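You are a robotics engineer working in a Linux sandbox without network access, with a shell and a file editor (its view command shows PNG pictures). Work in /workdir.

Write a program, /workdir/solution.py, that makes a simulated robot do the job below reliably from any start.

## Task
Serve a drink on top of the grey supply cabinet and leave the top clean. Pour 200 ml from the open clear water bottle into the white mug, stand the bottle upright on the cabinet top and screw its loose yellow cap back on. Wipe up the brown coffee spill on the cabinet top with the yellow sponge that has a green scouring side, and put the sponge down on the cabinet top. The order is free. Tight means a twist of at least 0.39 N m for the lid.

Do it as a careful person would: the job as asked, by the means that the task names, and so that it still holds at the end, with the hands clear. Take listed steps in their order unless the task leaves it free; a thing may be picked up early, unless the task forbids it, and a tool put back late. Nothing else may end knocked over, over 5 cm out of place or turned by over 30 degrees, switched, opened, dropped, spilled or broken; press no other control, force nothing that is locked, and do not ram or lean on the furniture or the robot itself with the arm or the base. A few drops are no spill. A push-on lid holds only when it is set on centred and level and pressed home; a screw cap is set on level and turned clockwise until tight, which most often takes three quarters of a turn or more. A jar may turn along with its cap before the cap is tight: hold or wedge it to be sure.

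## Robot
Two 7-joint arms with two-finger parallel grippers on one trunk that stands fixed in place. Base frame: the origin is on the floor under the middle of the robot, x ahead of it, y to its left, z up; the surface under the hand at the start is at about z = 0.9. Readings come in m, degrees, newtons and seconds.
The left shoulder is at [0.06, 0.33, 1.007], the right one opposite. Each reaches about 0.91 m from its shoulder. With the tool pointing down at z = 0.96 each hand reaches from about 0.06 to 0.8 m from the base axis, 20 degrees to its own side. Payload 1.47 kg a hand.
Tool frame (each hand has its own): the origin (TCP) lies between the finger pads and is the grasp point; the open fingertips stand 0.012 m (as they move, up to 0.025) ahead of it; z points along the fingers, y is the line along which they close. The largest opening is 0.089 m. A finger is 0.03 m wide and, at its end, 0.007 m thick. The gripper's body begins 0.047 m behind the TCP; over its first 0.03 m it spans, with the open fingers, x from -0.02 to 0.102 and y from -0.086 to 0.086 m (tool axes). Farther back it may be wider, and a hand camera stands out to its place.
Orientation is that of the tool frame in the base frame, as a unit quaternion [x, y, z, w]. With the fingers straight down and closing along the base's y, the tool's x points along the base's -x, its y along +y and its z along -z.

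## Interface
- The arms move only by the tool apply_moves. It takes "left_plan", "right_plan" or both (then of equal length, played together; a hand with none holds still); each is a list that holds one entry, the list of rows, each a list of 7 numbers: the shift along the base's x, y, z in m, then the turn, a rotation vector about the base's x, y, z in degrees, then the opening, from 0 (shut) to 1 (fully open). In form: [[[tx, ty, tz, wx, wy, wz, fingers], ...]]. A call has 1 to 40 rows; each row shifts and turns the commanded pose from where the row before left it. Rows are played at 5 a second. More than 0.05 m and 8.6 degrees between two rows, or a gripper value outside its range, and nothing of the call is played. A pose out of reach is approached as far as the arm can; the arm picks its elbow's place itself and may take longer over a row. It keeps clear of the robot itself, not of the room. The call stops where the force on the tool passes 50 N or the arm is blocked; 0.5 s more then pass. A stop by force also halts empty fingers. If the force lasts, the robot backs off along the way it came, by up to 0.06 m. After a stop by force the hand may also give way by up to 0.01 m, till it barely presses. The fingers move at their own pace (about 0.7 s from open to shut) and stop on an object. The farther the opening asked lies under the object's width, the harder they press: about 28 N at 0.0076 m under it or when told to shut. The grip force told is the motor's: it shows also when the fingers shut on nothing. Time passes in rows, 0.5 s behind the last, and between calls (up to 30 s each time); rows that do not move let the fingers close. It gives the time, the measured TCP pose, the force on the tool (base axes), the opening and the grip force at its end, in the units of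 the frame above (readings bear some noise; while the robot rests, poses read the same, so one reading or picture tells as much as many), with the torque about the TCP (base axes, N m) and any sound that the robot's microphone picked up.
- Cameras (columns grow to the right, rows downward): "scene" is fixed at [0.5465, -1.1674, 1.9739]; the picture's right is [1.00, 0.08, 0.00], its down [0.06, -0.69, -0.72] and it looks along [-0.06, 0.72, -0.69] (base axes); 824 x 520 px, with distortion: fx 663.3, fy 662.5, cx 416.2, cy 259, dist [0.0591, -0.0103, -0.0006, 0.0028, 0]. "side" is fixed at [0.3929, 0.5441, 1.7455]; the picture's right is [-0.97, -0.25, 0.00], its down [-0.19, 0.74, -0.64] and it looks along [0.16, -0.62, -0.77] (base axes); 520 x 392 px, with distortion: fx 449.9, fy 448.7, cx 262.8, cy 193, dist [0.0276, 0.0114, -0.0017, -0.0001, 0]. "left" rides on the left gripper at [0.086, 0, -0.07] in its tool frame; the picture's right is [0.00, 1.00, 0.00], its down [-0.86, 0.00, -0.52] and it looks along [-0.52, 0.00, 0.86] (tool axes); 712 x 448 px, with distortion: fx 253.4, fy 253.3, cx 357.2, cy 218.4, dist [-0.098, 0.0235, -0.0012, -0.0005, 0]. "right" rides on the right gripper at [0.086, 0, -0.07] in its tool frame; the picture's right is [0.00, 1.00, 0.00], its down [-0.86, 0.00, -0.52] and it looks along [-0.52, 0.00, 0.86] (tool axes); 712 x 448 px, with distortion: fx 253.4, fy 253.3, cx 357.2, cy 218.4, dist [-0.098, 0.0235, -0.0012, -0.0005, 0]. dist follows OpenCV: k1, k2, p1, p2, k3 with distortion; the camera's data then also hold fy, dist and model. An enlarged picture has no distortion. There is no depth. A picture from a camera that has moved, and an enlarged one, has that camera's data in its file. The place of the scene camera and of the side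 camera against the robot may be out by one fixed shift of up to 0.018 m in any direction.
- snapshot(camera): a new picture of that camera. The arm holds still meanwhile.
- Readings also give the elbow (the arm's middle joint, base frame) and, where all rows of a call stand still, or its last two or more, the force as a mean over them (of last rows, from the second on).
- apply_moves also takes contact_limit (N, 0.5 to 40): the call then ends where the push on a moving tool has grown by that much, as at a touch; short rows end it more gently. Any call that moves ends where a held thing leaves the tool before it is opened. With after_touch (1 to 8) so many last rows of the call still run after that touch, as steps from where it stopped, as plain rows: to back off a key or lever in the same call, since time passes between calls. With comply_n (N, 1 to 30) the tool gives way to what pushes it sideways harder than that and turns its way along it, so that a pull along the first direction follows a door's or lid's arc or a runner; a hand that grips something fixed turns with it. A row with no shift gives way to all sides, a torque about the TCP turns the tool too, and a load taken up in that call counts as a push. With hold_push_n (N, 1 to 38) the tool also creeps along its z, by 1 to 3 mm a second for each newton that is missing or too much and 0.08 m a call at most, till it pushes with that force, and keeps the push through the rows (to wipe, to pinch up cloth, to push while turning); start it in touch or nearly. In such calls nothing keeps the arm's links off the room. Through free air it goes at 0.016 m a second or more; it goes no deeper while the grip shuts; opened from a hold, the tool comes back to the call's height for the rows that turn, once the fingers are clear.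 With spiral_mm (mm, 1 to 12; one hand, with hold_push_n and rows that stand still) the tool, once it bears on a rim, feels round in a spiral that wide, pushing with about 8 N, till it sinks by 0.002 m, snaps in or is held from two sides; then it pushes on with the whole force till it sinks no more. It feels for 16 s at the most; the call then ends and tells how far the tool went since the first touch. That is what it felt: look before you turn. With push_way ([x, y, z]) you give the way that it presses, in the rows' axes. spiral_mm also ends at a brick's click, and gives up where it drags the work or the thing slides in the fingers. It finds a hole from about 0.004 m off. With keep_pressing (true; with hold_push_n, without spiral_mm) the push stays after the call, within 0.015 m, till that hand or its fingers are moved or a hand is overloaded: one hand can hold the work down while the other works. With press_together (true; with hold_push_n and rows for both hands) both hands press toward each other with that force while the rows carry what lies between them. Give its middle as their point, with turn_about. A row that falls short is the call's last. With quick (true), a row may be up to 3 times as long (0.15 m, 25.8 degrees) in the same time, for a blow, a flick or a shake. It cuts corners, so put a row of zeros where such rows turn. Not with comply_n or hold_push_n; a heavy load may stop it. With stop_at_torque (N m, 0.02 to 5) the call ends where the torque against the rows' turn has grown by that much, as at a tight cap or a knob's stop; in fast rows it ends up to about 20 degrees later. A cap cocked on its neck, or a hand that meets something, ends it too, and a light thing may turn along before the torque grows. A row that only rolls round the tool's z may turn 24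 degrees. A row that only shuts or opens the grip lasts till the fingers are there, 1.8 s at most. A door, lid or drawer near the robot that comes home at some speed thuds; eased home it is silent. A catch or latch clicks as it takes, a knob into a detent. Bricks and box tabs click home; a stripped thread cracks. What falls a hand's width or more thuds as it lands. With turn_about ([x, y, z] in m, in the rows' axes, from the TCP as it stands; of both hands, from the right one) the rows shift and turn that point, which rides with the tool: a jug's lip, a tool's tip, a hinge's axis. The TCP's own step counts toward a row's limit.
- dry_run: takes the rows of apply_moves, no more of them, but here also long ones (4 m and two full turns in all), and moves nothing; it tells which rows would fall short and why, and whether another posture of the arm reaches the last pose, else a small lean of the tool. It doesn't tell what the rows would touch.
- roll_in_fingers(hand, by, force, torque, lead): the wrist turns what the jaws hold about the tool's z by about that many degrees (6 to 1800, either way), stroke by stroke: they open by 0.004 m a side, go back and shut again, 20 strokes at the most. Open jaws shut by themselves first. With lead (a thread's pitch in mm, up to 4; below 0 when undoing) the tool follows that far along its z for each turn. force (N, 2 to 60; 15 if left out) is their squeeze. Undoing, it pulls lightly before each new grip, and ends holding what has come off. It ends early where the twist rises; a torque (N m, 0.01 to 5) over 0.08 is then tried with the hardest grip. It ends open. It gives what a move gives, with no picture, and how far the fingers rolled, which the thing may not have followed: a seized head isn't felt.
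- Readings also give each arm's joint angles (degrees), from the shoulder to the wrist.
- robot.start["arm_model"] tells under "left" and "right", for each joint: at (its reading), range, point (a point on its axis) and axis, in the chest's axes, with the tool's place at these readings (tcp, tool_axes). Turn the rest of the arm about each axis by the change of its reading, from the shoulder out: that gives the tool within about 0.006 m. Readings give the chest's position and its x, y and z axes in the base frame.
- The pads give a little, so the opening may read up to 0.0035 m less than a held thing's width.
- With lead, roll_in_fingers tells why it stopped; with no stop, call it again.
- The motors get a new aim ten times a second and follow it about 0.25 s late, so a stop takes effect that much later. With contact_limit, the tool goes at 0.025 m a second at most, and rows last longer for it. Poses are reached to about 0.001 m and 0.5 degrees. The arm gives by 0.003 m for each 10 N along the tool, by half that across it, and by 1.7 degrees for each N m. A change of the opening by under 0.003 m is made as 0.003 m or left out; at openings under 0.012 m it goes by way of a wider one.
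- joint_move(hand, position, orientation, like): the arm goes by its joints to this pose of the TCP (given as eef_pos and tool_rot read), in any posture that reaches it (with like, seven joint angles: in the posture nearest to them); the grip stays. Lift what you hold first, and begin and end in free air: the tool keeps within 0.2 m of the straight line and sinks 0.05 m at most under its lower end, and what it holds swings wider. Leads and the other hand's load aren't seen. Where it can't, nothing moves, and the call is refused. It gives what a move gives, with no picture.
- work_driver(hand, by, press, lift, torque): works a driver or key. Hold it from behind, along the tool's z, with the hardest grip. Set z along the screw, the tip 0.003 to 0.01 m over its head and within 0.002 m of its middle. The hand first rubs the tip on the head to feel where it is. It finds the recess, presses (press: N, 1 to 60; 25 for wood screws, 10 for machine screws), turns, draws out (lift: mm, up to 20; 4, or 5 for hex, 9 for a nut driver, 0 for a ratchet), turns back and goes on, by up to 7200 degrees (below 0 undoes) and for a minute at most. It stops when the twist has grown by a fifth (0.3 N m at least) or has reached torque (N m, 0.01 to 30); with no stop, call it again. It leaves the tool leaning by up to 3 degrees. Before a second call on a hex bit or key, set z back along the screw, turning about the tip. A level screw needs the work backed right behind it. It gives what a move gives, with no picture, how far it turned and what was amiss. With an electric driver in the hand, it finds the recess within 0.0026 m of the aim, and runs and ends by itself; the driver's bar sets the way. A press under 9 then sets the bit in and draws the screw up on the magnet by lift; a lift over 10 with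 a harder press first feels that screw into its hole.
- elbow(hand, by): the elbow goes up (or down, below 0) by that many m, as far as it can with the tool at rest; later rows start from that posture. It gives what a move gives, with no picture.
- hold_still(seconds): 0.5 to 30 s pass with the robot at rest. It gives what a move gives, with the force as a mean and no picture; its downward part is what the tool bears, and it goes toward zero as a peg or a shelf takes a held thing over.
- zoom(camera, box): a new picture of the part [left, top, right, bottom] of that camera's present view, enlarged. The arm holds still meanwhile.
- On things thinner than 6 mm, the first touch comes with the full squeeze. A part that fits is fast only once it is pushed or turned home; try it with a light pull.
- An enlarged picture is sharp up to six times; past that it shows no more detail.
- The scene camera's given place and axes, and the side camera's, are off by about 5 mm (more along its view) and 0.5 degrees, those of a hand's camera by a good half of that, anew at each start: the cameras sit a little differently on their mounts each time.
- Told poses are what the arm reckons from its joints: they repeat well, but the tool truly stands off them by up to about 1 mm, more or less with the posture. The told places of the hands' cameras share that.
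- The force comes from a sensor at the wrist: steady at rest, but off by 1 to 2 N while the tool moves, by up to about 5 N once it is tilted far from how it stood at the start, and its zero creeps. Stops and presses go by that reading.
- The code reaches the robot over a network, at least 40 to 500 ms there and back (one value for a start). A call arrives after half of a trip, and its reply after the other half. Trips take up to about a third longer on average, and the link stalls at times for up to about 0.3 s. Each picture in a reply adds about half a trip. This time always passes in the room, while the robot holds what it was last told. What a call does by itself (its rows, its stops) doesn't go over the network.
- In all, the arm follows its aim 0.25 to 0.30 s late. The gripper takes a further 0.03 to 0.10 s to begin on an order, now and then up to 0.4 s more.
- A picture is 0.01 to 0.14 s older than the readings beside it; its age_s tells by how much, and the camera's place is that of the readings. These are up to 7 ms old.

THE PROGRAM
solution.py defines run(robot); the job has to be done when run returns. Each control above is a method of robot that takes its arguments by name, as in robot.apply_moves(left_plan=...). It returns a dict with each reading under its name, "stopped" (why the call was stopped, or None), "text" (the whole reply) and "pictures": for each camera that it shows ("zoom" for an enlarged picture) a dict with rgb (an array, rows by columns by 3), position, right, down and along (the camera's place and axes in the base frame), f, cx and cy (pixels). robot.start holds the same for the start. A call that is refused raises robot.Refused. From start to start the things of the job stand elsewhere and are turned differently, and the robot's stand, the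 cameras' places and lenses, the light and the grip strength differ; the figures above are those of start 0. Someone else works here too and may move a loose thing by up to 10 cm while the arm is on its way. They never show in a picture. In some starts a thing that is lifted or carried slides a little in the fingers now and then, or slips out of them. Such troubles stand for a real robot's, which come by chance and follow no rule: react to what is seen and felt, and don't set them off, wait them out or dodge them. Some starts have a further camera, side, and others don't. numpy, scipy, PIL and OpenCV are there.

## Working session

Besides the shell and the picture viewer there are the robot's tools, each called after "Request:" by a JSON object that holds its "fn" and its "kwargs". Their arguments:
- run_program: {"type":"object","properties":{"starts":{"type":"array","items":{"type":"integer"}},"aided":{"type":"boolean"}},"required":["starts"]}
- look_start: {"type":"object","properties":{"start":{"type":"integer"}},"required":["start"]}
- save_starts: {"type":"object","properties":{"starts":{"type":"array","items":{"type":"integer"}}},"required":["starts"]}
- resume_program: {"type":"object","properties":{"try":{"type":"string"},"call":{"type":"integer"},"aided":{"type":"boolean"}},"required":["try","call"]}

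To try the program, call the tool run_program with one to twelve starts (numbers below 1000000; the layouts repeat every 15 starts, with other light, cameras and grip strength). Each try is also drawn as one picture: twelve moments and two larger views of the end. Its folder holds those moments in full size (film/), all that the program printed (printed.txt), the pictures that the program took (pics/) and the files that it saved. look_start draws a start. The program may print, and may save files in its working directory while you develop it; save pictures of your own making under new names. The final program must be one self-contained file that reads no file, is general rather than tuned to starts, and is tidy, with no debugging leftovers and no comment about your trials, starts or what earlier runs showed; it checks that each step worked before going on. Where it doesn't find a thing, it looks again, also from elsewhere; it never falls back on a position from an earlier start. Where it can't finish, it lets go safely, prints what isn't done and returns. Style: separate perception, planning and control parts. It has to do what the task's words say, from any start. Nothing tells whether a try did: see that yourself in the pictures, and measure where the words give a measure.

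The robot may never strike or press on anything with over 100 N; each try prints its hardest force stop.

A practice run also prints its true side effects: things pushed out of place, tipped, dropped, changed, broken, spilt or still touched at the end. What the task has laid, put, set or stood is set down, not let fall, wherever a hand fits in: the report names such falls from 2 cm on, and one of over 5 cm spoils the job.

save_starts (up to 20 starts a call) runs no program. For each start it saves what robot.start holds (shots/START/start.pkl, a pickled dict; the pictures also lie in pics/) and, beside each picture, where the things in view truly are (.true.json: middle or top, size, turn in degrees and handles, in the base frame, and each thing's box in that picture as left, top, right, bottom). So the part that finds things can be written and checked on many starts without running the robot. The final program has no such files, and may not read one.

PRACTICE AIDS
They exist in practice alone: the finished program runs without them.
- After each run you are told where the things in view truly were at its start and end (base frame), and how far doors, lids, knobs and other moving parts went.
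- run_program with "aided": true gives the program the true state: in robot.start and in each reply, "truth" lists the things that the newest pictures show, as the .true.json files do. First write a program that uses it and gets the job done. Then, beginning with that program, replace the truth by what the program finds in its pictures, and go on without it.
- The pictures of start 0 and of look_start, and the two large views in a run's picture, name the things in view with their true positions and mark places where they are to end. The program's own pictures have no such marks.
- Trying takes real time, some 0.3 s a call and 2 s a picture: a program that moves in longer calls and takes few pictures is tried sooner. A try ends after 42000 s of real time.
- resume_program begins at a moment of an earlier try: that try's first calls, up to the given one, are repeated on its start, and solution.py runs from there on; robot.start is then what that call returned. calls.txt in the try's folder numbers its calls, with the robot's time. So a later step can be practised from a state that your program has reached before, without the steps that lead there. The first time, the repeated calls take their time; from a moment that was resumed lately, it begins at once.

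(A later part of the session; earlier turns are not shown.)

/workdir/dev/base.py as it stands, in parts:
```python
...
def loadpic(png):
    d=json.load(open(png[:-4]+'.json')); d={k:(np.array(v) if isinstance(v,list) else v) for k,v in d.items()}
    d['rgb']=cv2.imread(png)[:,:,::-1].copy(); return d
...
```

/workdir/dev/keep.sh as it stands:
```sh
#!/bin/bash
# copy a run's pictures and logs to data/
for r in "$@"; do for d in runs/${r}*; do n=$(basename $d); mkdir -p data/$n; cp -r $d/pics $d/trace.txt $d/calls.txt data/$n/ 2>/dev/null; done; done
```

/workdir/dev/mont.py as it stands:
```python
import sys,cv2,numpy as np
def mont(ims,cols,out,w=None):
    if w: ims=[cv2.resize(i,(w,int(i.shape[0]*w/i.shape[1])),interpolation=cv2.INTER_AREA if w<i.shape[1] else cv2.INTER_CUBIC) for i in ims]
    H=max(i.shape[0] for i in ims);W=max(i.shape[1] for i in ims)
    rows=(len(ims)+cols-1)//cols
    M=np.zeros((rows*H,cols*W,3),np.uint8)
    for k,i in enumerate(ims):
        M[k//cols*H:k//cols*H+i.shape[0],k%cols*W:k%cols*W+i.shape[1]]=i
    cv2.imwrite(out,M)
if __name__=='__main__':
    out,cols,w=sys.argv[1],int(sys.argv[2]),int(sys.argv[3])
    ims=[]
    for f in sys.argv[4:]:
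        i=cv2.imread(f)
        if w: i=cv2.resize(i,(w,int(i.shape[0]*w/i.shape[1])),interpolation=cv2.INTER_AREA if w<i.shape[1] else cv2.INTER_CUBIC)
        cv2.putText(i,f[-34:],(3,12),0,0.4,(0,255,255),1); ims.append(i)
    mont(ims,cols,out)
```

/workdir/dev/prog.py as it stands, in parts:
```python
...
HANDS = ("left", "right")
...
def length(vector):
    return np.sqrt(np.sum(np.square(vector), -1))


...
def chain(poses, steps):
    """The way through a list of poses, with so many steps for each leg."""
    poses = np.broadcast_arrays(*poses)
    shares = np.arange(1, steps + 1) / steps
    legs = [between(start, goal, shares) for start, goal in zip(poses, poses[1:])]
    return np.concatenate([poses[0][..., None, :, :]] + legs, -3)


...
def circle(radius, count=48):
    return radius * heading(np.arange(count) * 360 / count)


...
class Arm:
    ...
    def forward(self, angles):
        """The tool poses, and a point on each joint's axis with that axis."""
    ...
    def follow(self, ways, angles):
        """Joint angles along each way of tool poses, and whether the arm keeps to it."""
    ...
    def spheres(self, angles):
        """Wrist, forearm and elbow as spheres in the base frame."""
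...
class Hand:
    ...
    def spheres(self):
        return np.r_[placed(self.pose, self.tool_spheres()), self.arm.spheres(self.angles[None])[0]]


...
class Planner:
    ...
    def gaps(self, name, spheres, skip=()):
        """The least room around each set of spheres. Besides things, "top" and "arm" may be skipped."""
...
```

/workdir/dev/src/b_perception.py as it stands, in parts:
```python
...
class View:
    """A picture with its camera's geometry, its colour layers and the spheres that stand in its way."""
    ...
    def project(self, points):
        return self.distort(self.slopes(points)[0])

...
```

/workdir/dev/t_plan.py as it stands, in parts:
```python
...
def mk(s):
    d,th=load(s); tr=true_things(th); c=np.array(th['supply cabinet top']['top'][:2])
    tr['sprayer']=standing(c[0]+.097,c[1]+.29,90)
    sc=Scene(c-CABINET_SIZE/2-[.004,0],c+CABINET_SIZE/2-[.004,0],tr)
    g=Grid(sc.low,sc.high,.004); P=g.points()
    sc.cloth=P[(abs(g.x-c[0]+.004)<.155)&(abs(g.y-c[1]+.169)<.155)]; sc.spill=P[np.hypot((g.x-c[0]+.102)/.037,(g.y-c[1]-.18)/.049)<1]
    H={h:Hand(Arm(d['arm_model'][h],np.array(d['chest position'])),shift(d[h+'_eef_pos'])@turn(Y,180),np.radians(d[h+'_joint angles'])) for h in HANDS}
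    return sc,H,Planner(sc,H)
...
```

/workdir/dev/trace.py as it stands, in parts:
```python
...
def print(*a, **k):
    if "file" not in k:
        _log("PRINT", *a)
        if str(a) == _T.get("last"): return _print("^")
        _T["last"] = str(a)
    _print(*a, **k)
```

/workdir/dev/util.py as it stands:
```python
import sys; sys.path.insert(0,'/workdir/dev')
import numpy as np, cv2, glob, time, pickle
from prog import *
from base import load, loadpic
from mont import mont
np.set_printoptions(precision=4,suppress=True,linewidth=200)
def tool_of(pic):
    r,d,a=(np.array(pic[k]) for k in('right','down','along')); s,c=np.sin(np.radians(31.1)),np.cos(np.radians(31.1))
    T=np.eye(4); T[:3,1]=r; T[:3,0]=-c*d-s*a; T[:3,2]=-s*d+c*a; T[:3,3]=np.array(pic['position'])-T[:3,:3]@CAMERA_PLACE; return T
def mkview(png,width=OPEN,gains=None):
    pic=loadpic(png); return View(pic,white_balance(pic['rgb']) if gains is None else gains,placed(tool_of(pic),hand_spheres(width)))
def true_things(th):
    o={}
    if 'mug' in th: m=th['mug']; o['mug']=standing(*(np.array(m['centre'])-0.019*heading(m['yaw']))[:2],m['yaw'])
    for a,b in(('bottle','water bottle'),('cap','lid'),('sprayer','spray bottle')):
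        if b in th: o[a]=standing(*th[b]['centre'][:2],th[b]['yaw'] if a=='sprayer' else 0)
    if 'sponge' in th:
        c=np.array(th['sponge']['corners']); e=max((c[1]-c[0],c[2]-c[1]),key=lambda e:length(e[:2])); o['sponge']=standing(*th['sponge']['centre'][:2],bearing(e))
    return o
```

Request:
{"fn": "run_program", "kwargs": {"starts": [45,32,33,34,21,22,24,25,26,28], "aided": true}}

```text
start 45: the program ran to its end; ended at 456 s after 293 calls; force stops 0; side effects: none; picture: runs/030_start45/film.png
truly, at the start (base frame, m): water bottle middle [0.696, -0.046, 1.006], turned 36.0 degrees; mug middle [0.527, 0.111, 0.947], turned 98.0 degrees; supply cabinet top top [0.523, -0.18, 0.9], turned -90.0 degrees; sponge middle [0.397, 0.094, 0.916]; spray bottle trigger middle [0.62, 0.147, 1.125], turned to -0.0 degrees (shut 0.0, open 20.0); spray bottle middle [0.62, 0.11, 1.035], turned -90.0 degrees; lid middle [0.43, -0.12, 0.906], turned 90.0 degrees
truly, at the end (base frame, m): water bottle middle [0.345, 0.003, 1.006], turned 134.0 degrees; mug middle [0.509, 0.051, 0.947], turned 100.0 degrees; supply cabinet top top [0.523, -0.18, 0.9], turned -90.0 degrees; sponge middle [0.382, 0.109, 0.916]; lid middle [0.345, 0.003, 1.11], turned 52.0 degrees; spray bottle trigger middle [0.62, 0.147, 1.125], turned to -0.0 degrees (shut 0.0, open 20.0); dust cloth middle [0.519, -0.349, 0.903], its own corners [[0.674, -0.508, 0.903], [0.677, -0.205, 0.903], [0.373, -0.197, 0.904], [0.371, -0.499, 0.904]], 100% lying open
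truly, parts that move: spray bottle trigger turns from 0 (shut) to 20 (open) degrees: -0 at the start, -0 to -0 on the way, -0 at the end
Trouble in pouring 200 ml: the mug is not where it was.
pour: level 203 weighed 212 total 398->399 54s grip 12.6
checked 202
miss [0.3 0.1]
miss [-1.9 -1.4]
miss [-1.2  1. ]
miss [ 0.5 -1.6]
roll (235.0, 0.5655)
gap 1.8
The job is done.

start 32: the program ran to its end; ended at 353 s after 217 calls; force stops 0; side effects: none; picture: runs/030_start32/film.png
truly, at the start (base frame, m): water bottle middle [0.691, -0.049, 1.006], turned 106.0 degrees; mug middle [0.576, -0.058, 0.947], turned 93.0 degrees; supply cabinet top top [0.523, -0.18, 0.9], turned -90.0 degrees; sponge middle [0.388, 0.1, 0.916]; spray bottle trigger middle [0.62, 0.147, 1.125], turned to -0.0 degrees (shut 0.0, open 20.0); spray bottle middle [0.62, 0.11, 1.035], turned -90.0 degrees; lid middle [0.43, -0.12, 0.906], turned 90.0 degrees
truly, at the end (base frame, m): water bottle middle [0.35, 0.002, 1.006], turned 104.0 degrees; mug middle [0.576, -0.058, 0.947], turned 93.0 degrees; supply cabinet top top [0.523, -0.18, 0.9], turned -90.0 degrees; sponge middle [0.383, 0.105, 0.916]; lid middle [0.35, 0.002, 1.11], turned 77.0 degrees; spray bottle trigger middle [0.62, 0.147, 1.125], turned to -0.0 degrees (shut 0.0, open 20.0); dust cloth middle [0.519, -0.349, 0.903], its own corners [[0.674, -0.508, 0.903], [0.677, -0.205, 0.903], [0.373, -0.197, 0.904], [0.371, -0.499, 0.904]], 100% lying open
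truly, parts that move: spray bottle trigger turns from 0 (shut) to 20 (open) degrees: -0 at the start, -0 to -0 on the way, -0 at the end
pour: level 212 weighed 228 total 323->297 60s grip 13.8
checked 212
roll (225.0, 0.5655)
gap 1.7
The job is done.

start 33: the program ran to its end; ended at 484 s after 280 calls; force stops 0; side effects: none; picture: runs/030_start33/film.png
truly, at the start (base frame, m): water bottle middle [0.559, -0.098, 1.006], turned -87.0 degrees; mug middle [0.711, -0.028, 0.947], turned 79.0 degrees; supply cabinet top top [0.573, -0.18, 0.9], turned -90.0 degrees; sponge middle [0.449, 0.095, 0.916]; spray bottle trigger middle [0.67, 0.147, 1.125], turned to -0.0 degrees (shut 0.0, open 20.0); lid middle [0.48, -0.12, 0.906], turned 90.0 degrees; spray bottle middle [0.67, 0.11, 1.035], turned -90.0 degrees
truly, at the end (base frame, m): water bottle middle [0.398, -0.022, 1.006], turned -84.0 degrees; mug middle [0.711, -0.028, 0.947], turned 79.0 degrees; supply cabinet top top [0.573, -0.18, 0.9], turned -90.0 degrees; sponge middle [0.45, 0.104, 0.916]; lid middle [0.398, -0.022, 1.11], turned 58.0 degrees; spray bottle trigger middle [0.67, 0.147, 1.125], turned to -0.0 degrees (shut 0.0, open 20.0)
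truly, parts that move: spray bottle trigger turns from 0 (shut) to 20 (open) degrees: -0 at the start, -0 to -0 on the way, -0 at the end
Trouble in pouring 200 ml: the bottle has slid too far in the fingers.
pour: level 204 weighed 196 total 324->313 56s grip 14.2
checked 206
roll (228.0, 0.5655)
gap 1.9
The job is done.

start 34: the program ran to its end; ended at 397 s after 280 calls; force stops 0; side effects: none; picture: runs/030_start34/film.png
truly, at the start (base frame, m): water bottle middle [0.556, -0.09, 1.006], turned -102.0 degrees; mug middle [0.737, -0.064, 0.947], turned 7.0 degrees; supply cabinet top top [0.573, -0.18, 0.9], turned -90.0 degrees; sponge middle [0.449, 0.124, 0.916]; lid middle [0.48, -0.12, 0.906], turned 90.0 degrees; spray bottle trigger middle [0.67, 0.147, 1.125], turned to -0.0 degrees (shut 0.0, open 20.0); dust cloth middle [0.569, -0.349, 0.903], its own corners [[0.724, -0.508, 0.903], [0.727, -0.205, 0.903], [0.423, -0.197, 0.904], [0.421, -0.499, 0.904]], 100% lying open
truly, at the end (base frame, m): water bottle middle [0.395, 0.001, 1.006], turned -75.0 degrees; mug middle [0.737, -0.064, 0.947], turned 7.0 degrees; supply cabinet top top [0.573, -0.18, 0.9], turned -90.0 degrees; sponge middle [0.432, 0.108, 0.916]; lid middle [0.395, 0.001, 1.11], turned 68.0 degrees; spray bottle trigger middle [0.67, 0.147, 1.125], turned to -0.0 degrees (shut 0.0, open 20.0)
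truly, parts that move: spray bottle trigger turns from 0 (shut) to 20 (open) degrees: -0 at the start, -0 to -0 on the way, -0 at the end
pour: level 198 weighed 176 total 402->368 52s grip 14.3
checked 197
roll (220.0, 0.5655)
gap 1.6
The job is done.

start 21: the program ran to its end; ended at 359 s after 236 calls; force stops 0; side effects: none; picture: runs/030_start21/film.png
truly, at the start (base frame, m): water bottle middle [0.513, -0.129, 1.006], turned 38.0 degrees; mug middle [0.682, -0.044, 0.947], turned -95.0 degrees; supply cabinet top top [0.523, -0.18, 0.9], turned -90.0 degrees; sponge middle [0.4, 0.11, 0.916]; spray bottle trigger middle [0.62, 0.147, 1.125], turned to -0.0 degrees (shut 0.0, open 20.0); spray bottle middle [0.62, 0.11, 1.035], turned -90.0 degrees; lid middle [0.43, -0.12, 0.906], turned 90.0 degrees
truly, at the end (base frame, m): water bottle middle [0.344, -0.013, 1.006], turned 45.0 degrees; mug middle [0.682, -0.044, 0.947], turned -95.0 degrees; supply cabinet top top [0.523, -0.18, 0.9], turned -90.0 degrees; sponge middle [0.394, 0.11, 0.916]; lid middle [0.344, -0.013, 1.11], turned 54.0 degrees; spray bottle trigger middle [0.62, 0.147, 1.125], turned to -0.0 degrees (shut 0.0, open 20.0); dust cloth middle [0.519, -0.349, 0.903], its own corners [[0.675, -0.507, 0.903], [0.677, -0.205, 0.903], [0.373, -0.197, 0.904], [0.371, -0.499, 0.904]], 100% lying open
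truly, parts that move: spray bottle trigger turns from 0 (shut) to 20 (open) degrees: -0 at the start, -0 to -0 on the way, -0 at the end
pour: level 201 weighed 199 total 360->352 51s grip 17.1
checked 201
roll (217.0, 0.5655)
gap 2.2
The job is done.

start 22: the program ran to its end; ended at 305 s after 217 calls; force stops 0; side effects: none; picture: runs/030_start22/film.png
truly, at the start (base frame, m): water bottle middle [0.677, -0.079, 1.006], turned -11.0 degrees; mug middle [0.56, -0.03, 0.947], turned -57.0 degrees; supply cabinet top top [0.523, -0.18, 0.9], turned -90.0 degrees; sponge middle [0.406, 0.1, 0.916]; spray bottle trigger middle [0.62, 0.147, 1.125], turned to -0.0 degrees (shut 0.0, open 20.0); spray bottle middle [0.62, 0.11, 1.035], turned -90.0 degrees; lid middle [0.43, -0.12, 0.906], turned 90.0 degrees; dust cloth middle [0.519, -0.349, 0.903], its own corners [[0.674, -0.508, 0.903], [0.677, -0.205, 0.903], [0.373, -0.197, 0.904], [0.371, -0.499, 0.904]], 100% lying open
truly, at the end (base frame, m): water bottle middle [0.395, 0.008, 1.006], turned 10.0 degrees; mug middle [0.56, -0.03, 0.947], turned -57.0 degrees; supply cabinet top top [0.523, -0.18, 0.9], turned -90.0 degrees; sponge middle [0.367, 0.105, 0.916]; lid middle [0.395, 0.008, 1.11], turned 69.0 degrees; spray bottle trigger middle [0.62, 0.147, 1.125], turned to -0.0 degrees (shut 0.0, open 20.0); dust cloth middle [0.519, -0.349, 0.903], its own corners [[0.674, -0.508, 0.903], [0.677, -0.205, 0.903], [0.373, -0.197, 0.904], [0.371, -0.499, 0.904]], 100% lying open
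truly, parts that move: spray bottle trigger turns from 0 (shut) to 20 (open) degrees: -0 at the start, -0 to -0 on the way, -0 at the end
pour: level 201 weighed 196 total 280->281 50s grip 14.3
checked 201
miss [0.5 0. ]
miss [-0.6 -0.2]
roll (218.0, 0.5655)
gap 1.8
The job is done.

start 24: the program ran to its end; ended at 318 s after 245 calls; force stops 0; side effects: none; picture: runs/030_start24/film.png
truly, at the start (base frame, m): water bottle middle [0.634, -0.135, 1.006], turned -112.0 degrees; mug middle [0.58, 0.038, 0.947], turned 90.0 degrees; supply cabinet top top [0.573, -0.18, 0.9], turned -90.0 degrees; sponge middle [0.45, 0.11, 0.916]; lid middle [0.48, -0.12, 0.906], turned 90.0 degrees; spray bottle trigger middle [0.67, 0.147, 1.125], turned to -0.0 degrees (shut 0.0, open 20.0); dust cloth middle [0.569, -0.349, 0.903], its own corners [[0.725, -0.507, 0.903], [0.727, -0.205, 0.903], [0.423, -0.197, 0.904], [0.421, -0.499, 0.904]], 100% lying open; spray bottle middle [0.67, 0.11, 1.035], turned -90.0 degrees
truly, at the end (base frame, m): water bottle middle [0.399, 0.002, 1.006], turned -80.0 degrees; mug middle [0.58, 0.038, 0.947], turned 90.0 degrees; supply cabinet top top [0.573, -0.18, 0.9], turned -90.0 degrees; sponge middle [0.431, 0.11, 0.916]; lid middle [0.399, 0.002, 1.11], turned 66.0 degrees; spray bottle trigger middle [0.67, 0.147, 1.125], turned to -0.0 degrees (shut 0.0, open 20.0)
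truly, parts that move: spray bottle trigger turns from 0 (shut) to 20 (open) degrees: -0 at the start, -0 to -0 on the way, -0 at the end
pour: level 207 weighed 205 total 400->392 52s grip 15.1
checked 205
roll (219.0, 0.5655)
gap 1.9
The job is done.

start 25: the program ran to its end; ended at 400 s after 287 calls; force stops 0; side effects: none; picture: runs/030_start25/film.png
truly, at the start (base frame, m): water bottle middle [0.698, -0.164, 1.006], turned -178.0 degrees; mug middle [0.52, 0.087, 0.947], turned 92.0 degrees; supply cabinet top top [0.523, -0.23, 0.9], turned -90.0 degrees; sponge middle [0.4, 0.06, 0.916]; spray bottle trigger middle [0.62, 0.097, 1.125], turned to -0.0 degrees (shut 0.0, open 20.0); spray bottle middle [0.62, 0.06, 1.035], turned -90.0 degrees; desk fan vanes middle [0.524, -0.83, 1.145], turned to 0.0 degrees (shut 0.0, open 180.0)
truly, at the end (base frame, m): water bottle middle [0.352, -0.051, 1.006], turned 159.0 degrees; mug middle [0.52, 0.087, 0.947], turned 92.0 degrees; supply cabinet top top [0.523, -0.23, 0.9], turned -90.0 degrees; sponge middle [0.388, 0.058, 0.916]; lid middle [0.352, -0.051, 1.11], turned -58.0 degrees; spray bottle trigger middle [0.62, 0.097, 1.125], turned to -0.0 degrees (shut 0.0, open 20.0); dust cloth middle [0.519, -0.399, 0.903], its own corners [[0.675, -0.557, 0.903], [0.677, -0.255, 0.903], [0.373, -0.247, 0.904], [0.371, -0.549, 0.904]], 100% lying open
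truly, parts that move: spray bottle trigger turns from 0 (shut) to 20 (open) degrees: -0 at the start, -0 to -0 on the way, -0 at the end; desk fan vanes turns from 0 (shut) to 180 (open) degrees: 0 at the start, 0 to 0 on the way, 0 at the end
pour: level 196 weighed 157 total 407->390 49s grip 13.2
checked 197
Trouble in screwing the cap on: the right hand did not arrive: stopped in row 4 (right hand): the arm was blocked (forearm on something outside); the commanded pose is now the measured one.
roll (220.0, 0.5655)
gap 1.4
The job is done.

start 26: the program ran to its end; ended at 335 s after 221 calls; force stops 0; side effects: none; picture: runs/030_start26/film.png
truly, at the start (base frame, m): water bottle middle [0.503, -0.09, 1.006], turned 70.0 degrees; mug middle [0.6, 0.035, 0.947], turned 161.0 degrees; supply cabinet top top [0.523, -0.13, 0.9], turned -90.0 degrees; sponge middle [0.4, 0.16, 0.916]; lid middle [0.43, -0.07, 0.906], turned 90.0 degrees; spray bottle trigger middle [0.62, 0.197, 1.125], turned to -0.0 degrees (shut 0.0, open 20.0); dust cloth middle [0.519, -0.299, 0.903], its own corners [[0.674, -0.458, 0.903], [0.677, -0.155, 0.903], [0.373, -0.147, 0.904], [0.371, -0.449, 0.904]], 100% lying open; spray bottle middle [0.62, 0.16, 1.035], turned -90.0 degrees
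truly, at the end (base frame, m): water bottle middle [0.434, 0.068, 1.006], turned 89.0 degrees; mug middle [0.6, 0.035, 0.947], turned 161.0 degrees; supply cabinet top top [0.523, -0.13, 0.9], turned -90.0 degrees; sponge middle [0.378, 0.159, 0.916]; lid middle [0.434, 0.068, 1.11], turned 55.0 degrees; spray bottle trigger middle [0.62, 0.197, 1.125], turned to -0.0 degrees (shut 0.0, open 20.0); dust cloth middle [0.519, -0.299, 0.903], its own corners [[0.674, -0.458, 0.903], [0.677, -0.155, 0.903], [0.373, -0.147, 0.904], [0.371, -0.449, 0.904]], 100% lying open
truly, parts that move: spray bottle trigger turns from 0 (shut) to 20 (open) degrees: -0 at the start, -0 to -0 on the way, -0 at the end
pour: level 198 weighed 179 total 382->346 53s grip 16.2
checked 196
miss [-0.3 -0.3]
roll (219.0, 0.5655)
gap 1.9
The job is done.

start 28: the program ran to its end; ended at 378 s after 239 calls; force stops 0; side effects: none; picture: runs/030_start28/film.png
truly, at the start (base frame, m): water bottle middle [0.556, -0.106, 1.006], turned -115.0 degrees; mug middle [0.53, 0.038, 0.947], turned 90.0 degrees; supply cabinet top top [0.523, -0.18, 0.9], turned -90.0 degrees; sponge middle [0.412, 0.122, 0.916]; lid middle [0.43, -0.12, 0.906], turned 90.0 degrees; spray bottle trigger middle [0.62, 0.147, 1.125], turned to -0.0 degrees (shut 0.0, open 20.0); dust cloth middle [0.519, -0.349, 0.903], its own corners [[0.675, -0.507, 0.903], [0.677, -0.205, 0.903], [0.373, -0.197, 0.904], [0.371, -0.499, 0.904]], 100% lying open; spray bottle middle [0.62, 0.11, 1.035], turned -90.0 degrees
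truly, at the end (base frame, m): water bottle middle [0.346, -0.005, 1.006], turned -88.0 degrees; mug middle [0.53, 0.038, 0.947], turned 90.0 degrees; supply cabinet top top [0.523, -0.18, 0.9], turned -90.0 degrees; sponge middle [0.381, 0.108, 0.916]; lid middle [0.346, -0.005, 1.11], turned 61.0 degrees; spray bottle trigger middle [0.62, 0.147, 1.125], turned to -0.0 degrees (shut 0.0, open 20.0); dust cloth middle [0.519, -0.349, 0.903], its own corners [[0.675, -0.507, 0.903], [0.677, -0.205, 0.903], [0.373, -0.197, 0.904], [0.371, -0.499, 0.904]], 100% lying open
truly, parts that move: spray bottle trigger turns from 0 (shut) to 20 (open) degrees: -0 at the start, -0 to -0 on the way, -0 at the end
pour: level 200 weighed 202 total 408->416 51s grip 12.9
checked 198
miss [ 0.2 -0.3]
roll (219.0, 0.5655)
gap 1.9
The job is done.
```

```bash
cd /workdir; dev/keep.sh 030; cp dev/prog.py keep/v5_prog.py; ls data/030_start25/pics | wc -l; grep -B22 -A8 -m1 "arm was blocked" data/030_start25/trace.txt | grep -vE "TRUTH lid|make_sure|sight_from" | sed -E 's/ +/ /g' | cut -c1-130; echo; grep -B3 -A2 "TRUTH mug" data/030_start45/trace.txt | tail -7 | sed -E 's/ +/ /g' | cut -c1-110; echo; grep -E "tilt |< read_level" data/030_start32/trace.txt | sed -E 's/^\[[0-9]+ //; s/< read_level/L/' | cut -c1-60 | paste - - | tail -18
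```

```text
204
[187 226s] l [ 0.429 -0.1701 0.968 ] [ 61 31 -11 75 6 75 50] w0.0317/28 [ 0.1 -0.4 -0.5] 
[187 226s] > start_on left _ where it should go
[189 229s] l [ 0.3961 -0.0661 1.2292] [ 52 28 -6 34 3 119 14] w0.0317/28 [-0.2 -0.6 -0.2] 
[190 231s] l [ 0.3488 -0.0423 1.2238] [ 50 8 3 64 0 108 -51] w0.0317/28 [ 0.3 -0.5 -0.5] 
[191 232s] l [ 0.3508 -0.0519 1.1855] [ 49 6 4 74 0 101 -59] w0.0317/28 [ 0. -0.3 0.4] 
[191 232s] < start_on [ 0.3511 -0.0522 1.1855]{}
[191 232s] > grasp right bottle
[191 232s] > start_on right _ the bottle
[193 237s] r [ 0.27 -0.2899 1.2704] [-40 -31 39 86 -7 131 81] w0.0887/0 [ 0.1 -0.3 0. ] 
[194 242s] r [ 0.2861 -0.171 1.3031] [ 65 -86 -22 150 -5 35 -25] w0.0887/0 [ 0.5 -1. 0.5] 
[195 244s] r [ 0.3636 -0.1016 1.1018] [ 96 -100 -76 147 -10 45 -67] w0.0887/0 [ 0.5 -1. 0.1] 
[195 244s] < start_on [ 0.3511 -0.0522 1.014 ]{opening:1.0000}
[197 244s] > refine right bottle _
[198 244s] < refine [ 0.3514 -0.0521 0.9 ]
[199 246s] r [ 0.3642 -0.0993 1.0997] [ 96 -100 -76 147 -10 44 -67] w0.0887/0 [ 0.6 -0.8 0.1] 
[200 249s] r [ 0.3595 -0.0875 1.0759] [ 96 -95 -79 149 -6 41 -75] w0.0887/0 [ 0.3 -1. 0.2] stopped in row 4 (right hand): the arm 
[200 249s] ! grasp the right hand did not arrive: stopped in row 4 (right hand): the arm was blocked (forearm on something outside
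[200 249s] ! close_bottle the right hand did not arrive: stopped in row 4 (right hand): the arm was blocked (forearm on something 
[200 249s] PRINT Trouble in screwing the cap on: the right hand did not arrive: stopped in row 4 (right hand): the arm was blocked
[200 249s] > free_hands
[200 249s] > start_on right _ where it should go
[202 253s] r [ 0.3009 -0.3398 1.2806] [ 112 -56 -25 82 -38 145 -115] w0.0887/0 [ 0.9 0.2 -0.2] 
[202 253s] < start_on [ 0.3 -0.34 1.28]{}
[203 259s] JOINT_MOVE t: 258.7 left_eef_pos: [0.3509, -0.0519, 1.1853] left_tool_rot: [-0.556, 0.831, 0.001, 0.0] left_force: [0.0

[70 122s] TRUTH mug [0.51 0.053 0.947] 0
[70 122s] l [0.5653 0.2312 1.0324] [ 18 22 -34 90 55 102 -126] w0.0707/0 [ 0.6 -0.8 -0.3] 
[70 122s] < start_on [0.565 0.2308 1.0326]{}
[70 122s] > make_sure_nothing_moved
[71 122s] TRUTH mug [0.509 0.051 0.947] 0
[72 122s] ! make_sure_nothing_moved the mug is not where it was
[72 122s] ! serve the mug is not where it was

123s] tilt 0.0->73.1 served 0.0 total 323 flow 0.0	127s] tilt 73.1->79.4 served 0.0 total 323 flow 0.0
131s] tilt 79.4->82.4 served 0.0 total 323 flow 0.0	133s] tilt 82.4->85.3 served 2.5 total 323 flow 2.2
136s] tilt 85.3->86.4 served 28.4 total 323 flow 8.6	139s] L 43.1662
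139s] tilt 86.4->87.8 served 35.7 total 298 flow 7.4	141s] L 69.3650
141s] tilt 87.8->88.9 served 61.9 total 297 flow 8.4	144s] L 94.0179
144s] tilt 88.9->90.2 served 86.5 total 296 flow 8.5	147s] L 119.9529
147s] tilt 90.2->91.3 served 112.5 total 294 flow 8.1	149s] L 144.2720
149s] tilt 91.3->92.5 served 136.8 total 292 flow 8.5	152s] L 169.8773
152s] tilt 92.5->92.8 served 162.4 total 288 flow 7.8	155s] L 187.7922
155s] tilt 92.8->92.5 served 180.3 total 290 flow 5.5	157s] L 195.8040
157s] tilt 92.5->92.9 served 188.3 total 289 flow 2.8	159s] L 199.8214
159s] tilt 92.9->93.3 served 192.3 total 284 flow 2.6	162s] L 210.9087
162s] tilt 93.3->84.0 served 203.4 total 289 flow 2.9	174s] L 211.9195
174s] tilt 84.0->0.0 served 211.9 total 297 flow 0.0	226s] L 211.9195
```

```bash
cd /workdir/dev; python - <<'E'
from t_plan import *
import re
for f in sorted(glob.glob('/workdir/data/029*/trace.txt')+glob.glob('/workdir/data/030*/trace.txt')):
    ev=[]
    for l in open(f):
        if (m:=re.search(r'(\d+)s\] < read_level (\S+)',l)): ev.append(['L',int(m[1]),float(m[2]),0])
        if (m:=re.search(r'tilt (\S+)->(\S+) served (\S+) total (\S+) flow (\S+)',l)) and ev: ev[-1][3]=float(m[5]); ev[-1][0]='E' if float(m[2])<float(m[1])-4 and float(m[2])>0 else ev[-1][0]
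    k=max(i for i,e in enumerate(ev) if e[0]=='E')
    print(f.split('/')[3][4:],*['%.0f/%.1f'%(e[2],e[3]) for e in ev[k-4:k+1]],'dt',round((ev[k][1]-ev[k-4][1])/4,1),'->',*['%.0f'%e[2] for e in ev[k+1:]])
sc,H,pl=mk(10)
for q in ([96,-100,-76,147,-10,45,-67],[96,-95,-79,149,-6,41,-75]):
    S=H['right'].arm.spheres(np.radians([q]))[0]; i=np.argmin(S[:,2]-S[:,3]); print(pl.gaps('right',S[None],('arm','bottle')),S[i],S[[0,2,5,8],:3].round(2).tolist())
E
```

```text
start13 124/8.0 153/7.2 178/6.7 198/4.1 207/2.4 dt 3.2 -> 207 208
start23 185/5.6 190/4.0 194/3.2 196/3.0 202/3.3 dt 1.2 -> 198 198
start29 125/9.0 153/9.1 177/7.6 182/4.2 202/4.5 dt 2.2 -> 205 207
start31 139/9.6 149/9.3 164/9.1 178/7.8 200/5.7 dt 1.5 -> 197 197
start21 142/9.3 166/9.3 188/7.2 198/2.9 203/3.0 dt 2.0 -> 201 201
start22 187/5.7 192/3.3 194/3.0 193/2.8 201/3.3 dt 1.5 -> 201 201
start24 197/3.0 194/2.9 195/3.1 198/3.1 212/3.7 dt 1.5 -> 207 205
start25 173/9.3 183/6.0 191/4.4 194/3.0 201/3.4 dt 1.5 -> 196 197
start26 143/9.8 164/9.0 182/7.1 196/4.2 203/3.0 dt 2.0 -> 198 196
start28 103/8.8 130/9.6 154/8.8 172/7.8 194/5.9 dt 2.2 -> 200 198
start32 170/7.8 188/5.5 196/2.8 200/2.6 211/2.9 dt 2.5 -> 212 212
start33 159/8.7 176/6.5 193/4.9 200/2.6 203/2.7 dt 2.5 -> 204 206
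start34 159/10.0 182/9.0 192/4.1 193/2.9 202/3.3 dt 1.5 -> 198 197
start45 112/8.5 139/8.7 164/8.5 182/6.5 199/4.0 dt 2.5 -> 203 202
[0.0086] [ 0.141  -0.6137  0.9686  0.06  ] [[0.37, -0.36, 1.06], [0.33, -0.37, 1.14], [0.28, -0.5, 1.02], [0.14, -0.61, 0.97]]
[0.0314] [ 0.1418 -0.6156  0.9914  0.06  ] [[0.36, -0.34, 1.05], [0.33, -0.35, 1.13], [0.28, -0.5, 1.03], [0.14, -0.62, 0.99]]
```

```bash
cd /workdir/dev; python - <<'E'
from util import *
ims=[]
for run in ('030_start25','030_start45'):
    p=loadpic(f'/workdir/data/{run}/pics/000_scene.png'); v=View(p,1.0,np.zeros((0,4))); im=p['rgb'][...,::-1].copy()
    for P in ([.14,-.62,.99],[.28,-.5,1.03],[.33,-.35,1.13]):
        a=v.project(np.array([P,[P[0],P[1],.9]])).astype(int); cv2.circle(im,tuple(map(int,a[0])),5,(0,0,255),1); cv2.line(im,tuple(map(int,a[0])),tuple(map(int,a[1])),(0,0,255),1)
    print(v.place); ims.append(cv2.resize(im,(640,404),interpolation=cv2.INTER_AREA))
mont(ims,2,'/workdir/view/a.png')
E
```

```text
[ 0.552  -0.7689  1.9094]
[ 0.3998 -0.9796  2.1563]
```

View /workdir/view/a.png

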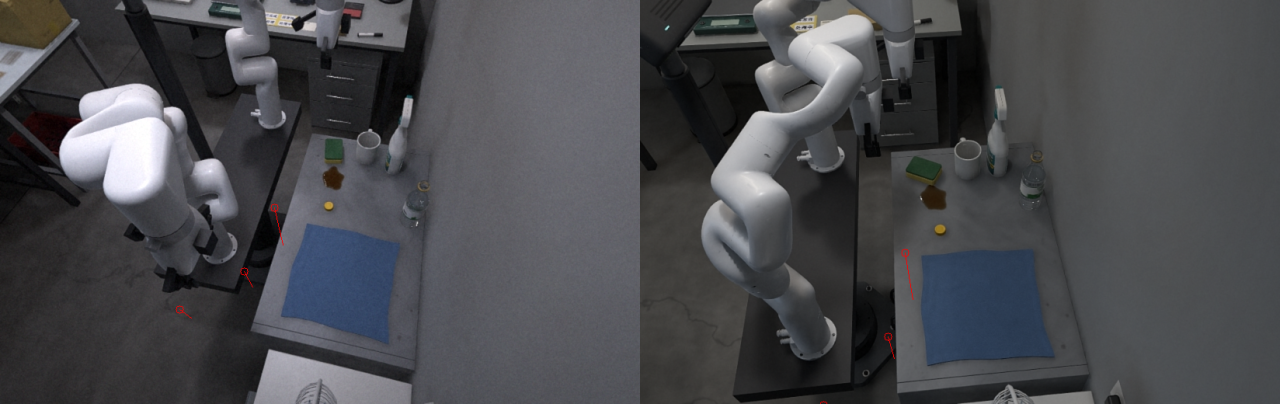

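```bash
cd /workdir/dev; cat > t21.py <<'E'
from t_plan import *
import re
sc,H,pl=mk(10); R=[]
for f in sorted(sum((glob.glob(f'/workdir/data/{p}*/trace.txt') for p in sys.argv[1:]),[])):
    last={}; jm=False
    for l in open(f):
        if 'JOINT_MOVE' in l: jm=True
        if (m:=re.match(r'\[(\d+) \S+\s+([lr]) \[.*?\] \[(.*?)\]',l)):
            q=np.radians(np.array(m[3].split(),float))
            if m[2] in last and not jm: R.append((f.split('/')[3],int(m[1]),m[2],last[m[2]],q))
            last[m[2]]=q; jm=False
for h in HANDS:
    r=[x for x in R if x[2]==h[0]]; A=H[h].arm; q0,q1=(np.array([x[i] for x in r]) for i in (3,4))
    p0,p1=A.forward(q0)[0],A.forward(q1)[0]; q,ok=A.follow(chain([p0,p1],12),q0); e,e1=A.forward(q[:,-1])[1][:,3],A.forward(q1)[1][:,3]
    err=length(e-e1); print(h,len(r),'ok',ok.mean().round(3),'elbow err pct50/90/99',np.percentile(err[ok],[50,90,99]).round(3),'low elbows',np.sort(e1[:,2])[[0,3,6,12,25,50]].round(2))
    for i in np.argsort(-err*ok)[:4]: print('  ',r[i][:2],e[i].round(2),e1[i].round(2))
    for i in np.argsort(e1[:,2])[:6]: print('  low',r[i][:2],e[i].round(2),e1[i].round(2),ok[i])
E
python t21.py 029 030
```

```text
left 866 ok 0.999 elbow err pct50/90/99 [0.    0.003 0.008] low elbows [1.17 1.18 1.2  1.2  1.22 1.24]
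   ('029_start23', 239) [0.03 0.2  1.27] [0.08 0.27 1.3 ]
   ('029_start23', 219) [-0.    0.2   1.27] [-0.01  0.18  1.26]
   ('030_start22', 47) [-0.05  0.39  1.28] [-0.04  0.41  1.27]
   ('030_start22', 48) [-0.02  0.4   1.28] [-0.02  0.41  1.28]
  low ('030_start32', 147) [0.25 0.17 1.18] [0.25 0.17 1.17] True
  low ('029_start23', 214) [0.09 0.08 1.17] [0.09 0.08 1.17] True
  low ('029_start23', 213) [0.09 0.08 1.17] [0.09 0.08 1.17] True
  low ('029_start23', 216) [0.09 0.09 1.18] [0.09 0.09 1.18] True
  low ('029_start23', 212) [0.1  0.1  1.19] [0.1  0.1  1.19] True
  low ('029_start23', 208) [0.1  0.1  1.19] [0.1  0.1  1.19] True
right 818 ok 0.996 elbow err pct50/90/99 [0.001 0.004 0.015] low elbows [0.97 1.   1.   1.   1.06 1.15]
   ('030_start24', 56) [ 0.13 -0.47  1.26] [ 0.13 -0.51  1.24]
   ('030_start25', 226) [ 0.01 -0.16  1.25] [ 0.04 -0.14  1.24]
   ('030_start26', 54) [ 0.03 -0.51  1.24] [ 0.04 -0.53  1.23]
   ('030_start25', 200) [ 0.15 -0.61  0.97] [ 0.14 -0.62  0.99]
  low ('030_start25', 199) [ 0.14 -0.61  0.97] [ 0.14 -0.61  0.97] True
  low ('030_start25', 195) [ 0.14 -0.61  0.97] [ 0.14 -0.61  0.97] True
  low ('030_start25', 200) [ 0.15 -0.61  0.97] [ 0.14 -0.62  0.99] True
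  low ('030_start25', 259) [-0.02 -0.62  1.  ] [-0.02 -0.62  1.  ] True
  low ('030_start25', 263) [-0.02 -0.62  1.  ] [-0.02 -0.62  1.  ] True
  low ('030_start25', 110) [-0.03 -0.05  1.  ] [-0.03 -0.05  1.  ] True
```

```bash
cd /workdir; grep -E "  r \[|JOINT_MOVE|> start_on right" data/030_start25/trace.txt | sed -E 's/ +/ /g; s/w0.*//; s/JOINT_MOVE.*/JM/; s/ [0-9]+s\]//; s/> start_on right _//; s/([0-9]\.[0-9]{2})[0-9]*/\1/g' | awk '{c=substr($1,2)+0} (c<4)||(c>=104&&c<=112)||(c>=140&&c<=193)||(c>=202&&c<=228)' | cut -c1-64 | paste - - | head -30; python - <<'E'
import glob,re
for f in sorted(glob.glob('/workdir/data/0[23][0-9]*/trace.txt')):
    for l in open(f):
        if (m:=re.match(r'\[2 \S+\s+r \[.*?\] \[(.*?)\]',l)): q=m[1].split(); print(q[0],q[6],end=' | '); break
E
```

```text
[2 r [ 0.35 -0.17 1.28 ] [-79 -43 44 73 40 133 165] 	[104 r [ 0.56 -0.04 1.02] [-63 -92 82 141 -22 -25 20] 
[107 r [ 0.56 -0.03 1.02] [-63 -92 82 141 -22 -25 20] 	[110 r [ 0.55 -0.04 1.02] [-63 -93 82 141 -22 -25 20] 
[140 r [ 0.35 -0.05 1.01] [ 0 -66 64 167 -9 6 71] 	[142 r [ 0.35 -0.05 1.01] [ 0 -66 64 167 -9 6 71] 
[143 r [ 0.26 -0.06 1.04] [ 25 -76 58 168 -6 32 69] 	[145  where it should go
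[147 r [ 0.26 -0.07 1.12] [ 26 -78 43 162 -10 36 55] 	[148 r [ 0.26 -0.10 1.17] [ 92 -56 -26 126 -20 83 -76] 
[149 r [ 0.35 -0.17 1.28 ] [ 111 -30 -46 76 -26 123 -125] 	[151  where it should go
[153 r [ 0.29 -0.33 1.28] [ 98 -50 -28 84 -33 138 -127] 	[154 JM
[154 r [ 0.29 -0.33 1.28] [-68 -38 27 87 20 126 146] 	[159  where it should go
[161 r [ 0.28 -0.32 1.26] [-66 -43 25 92 21 126 145] 	[162 r [ 0.26 -0.27 1.27 ] [-65 -46 26 89 25 132 150] 
[163 r [ 0.35 -0.18 1.28] [-79 -42 43 73 40 133 165] 	[165  where it should go
[167 r [ 0.29 -0.33 1.28] [-74 -40 28 87 22 128 143] 	[191  the bottle
[193 r [ 0.27 -0.28 1.27] [-40 -31 39 86 -7 131 81] 	[202 r [ 0.30 -0.33 1.28] [ 112 -56 -25 82 -38 145 -115] 
[203 JM	[203 r [ 0.30 -0.33 1.28] [-64 -36 26 87 19 126 149] 
[223  where it should go	[225 r [ 0.26 -0.40 1.30] [-64 -31 19 81 12 128 140] 
[226 r [ 0.27 -0.16 1.30] [-75 -48 31 73 40 144 161] 	[227 r [ 0.35 -0.18 1.27] [-83 -45 42 73 43 136 162] 
53 -147 | 67 -143 | 42 -150 | 66 -144 | 50 -148 | 49 -148 | 67 -143 | 66 -144 | 44 -149 | 69 -143 | 75 -141 | 64 -144 | 51 -148 | 71 -142 | 51 -148 | 67 -143 | 66 -144 | 54 -147 | 75 -141 | 46 -148 | 64 -144 | 71 -142 | 77 -140 | 50 -148 | 42 -150 | 42 -150 | 62 -145 | 59 -146 | 71 -142 | 50 -148 | 42 -150 | 58 -146 | 48 -148 | 80 -139 | 70 -142 | -79 165 | 73 -142 | 66 -144 | 44 -149 | 42 -150 | 64 -144 | 42 -150 | 
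```

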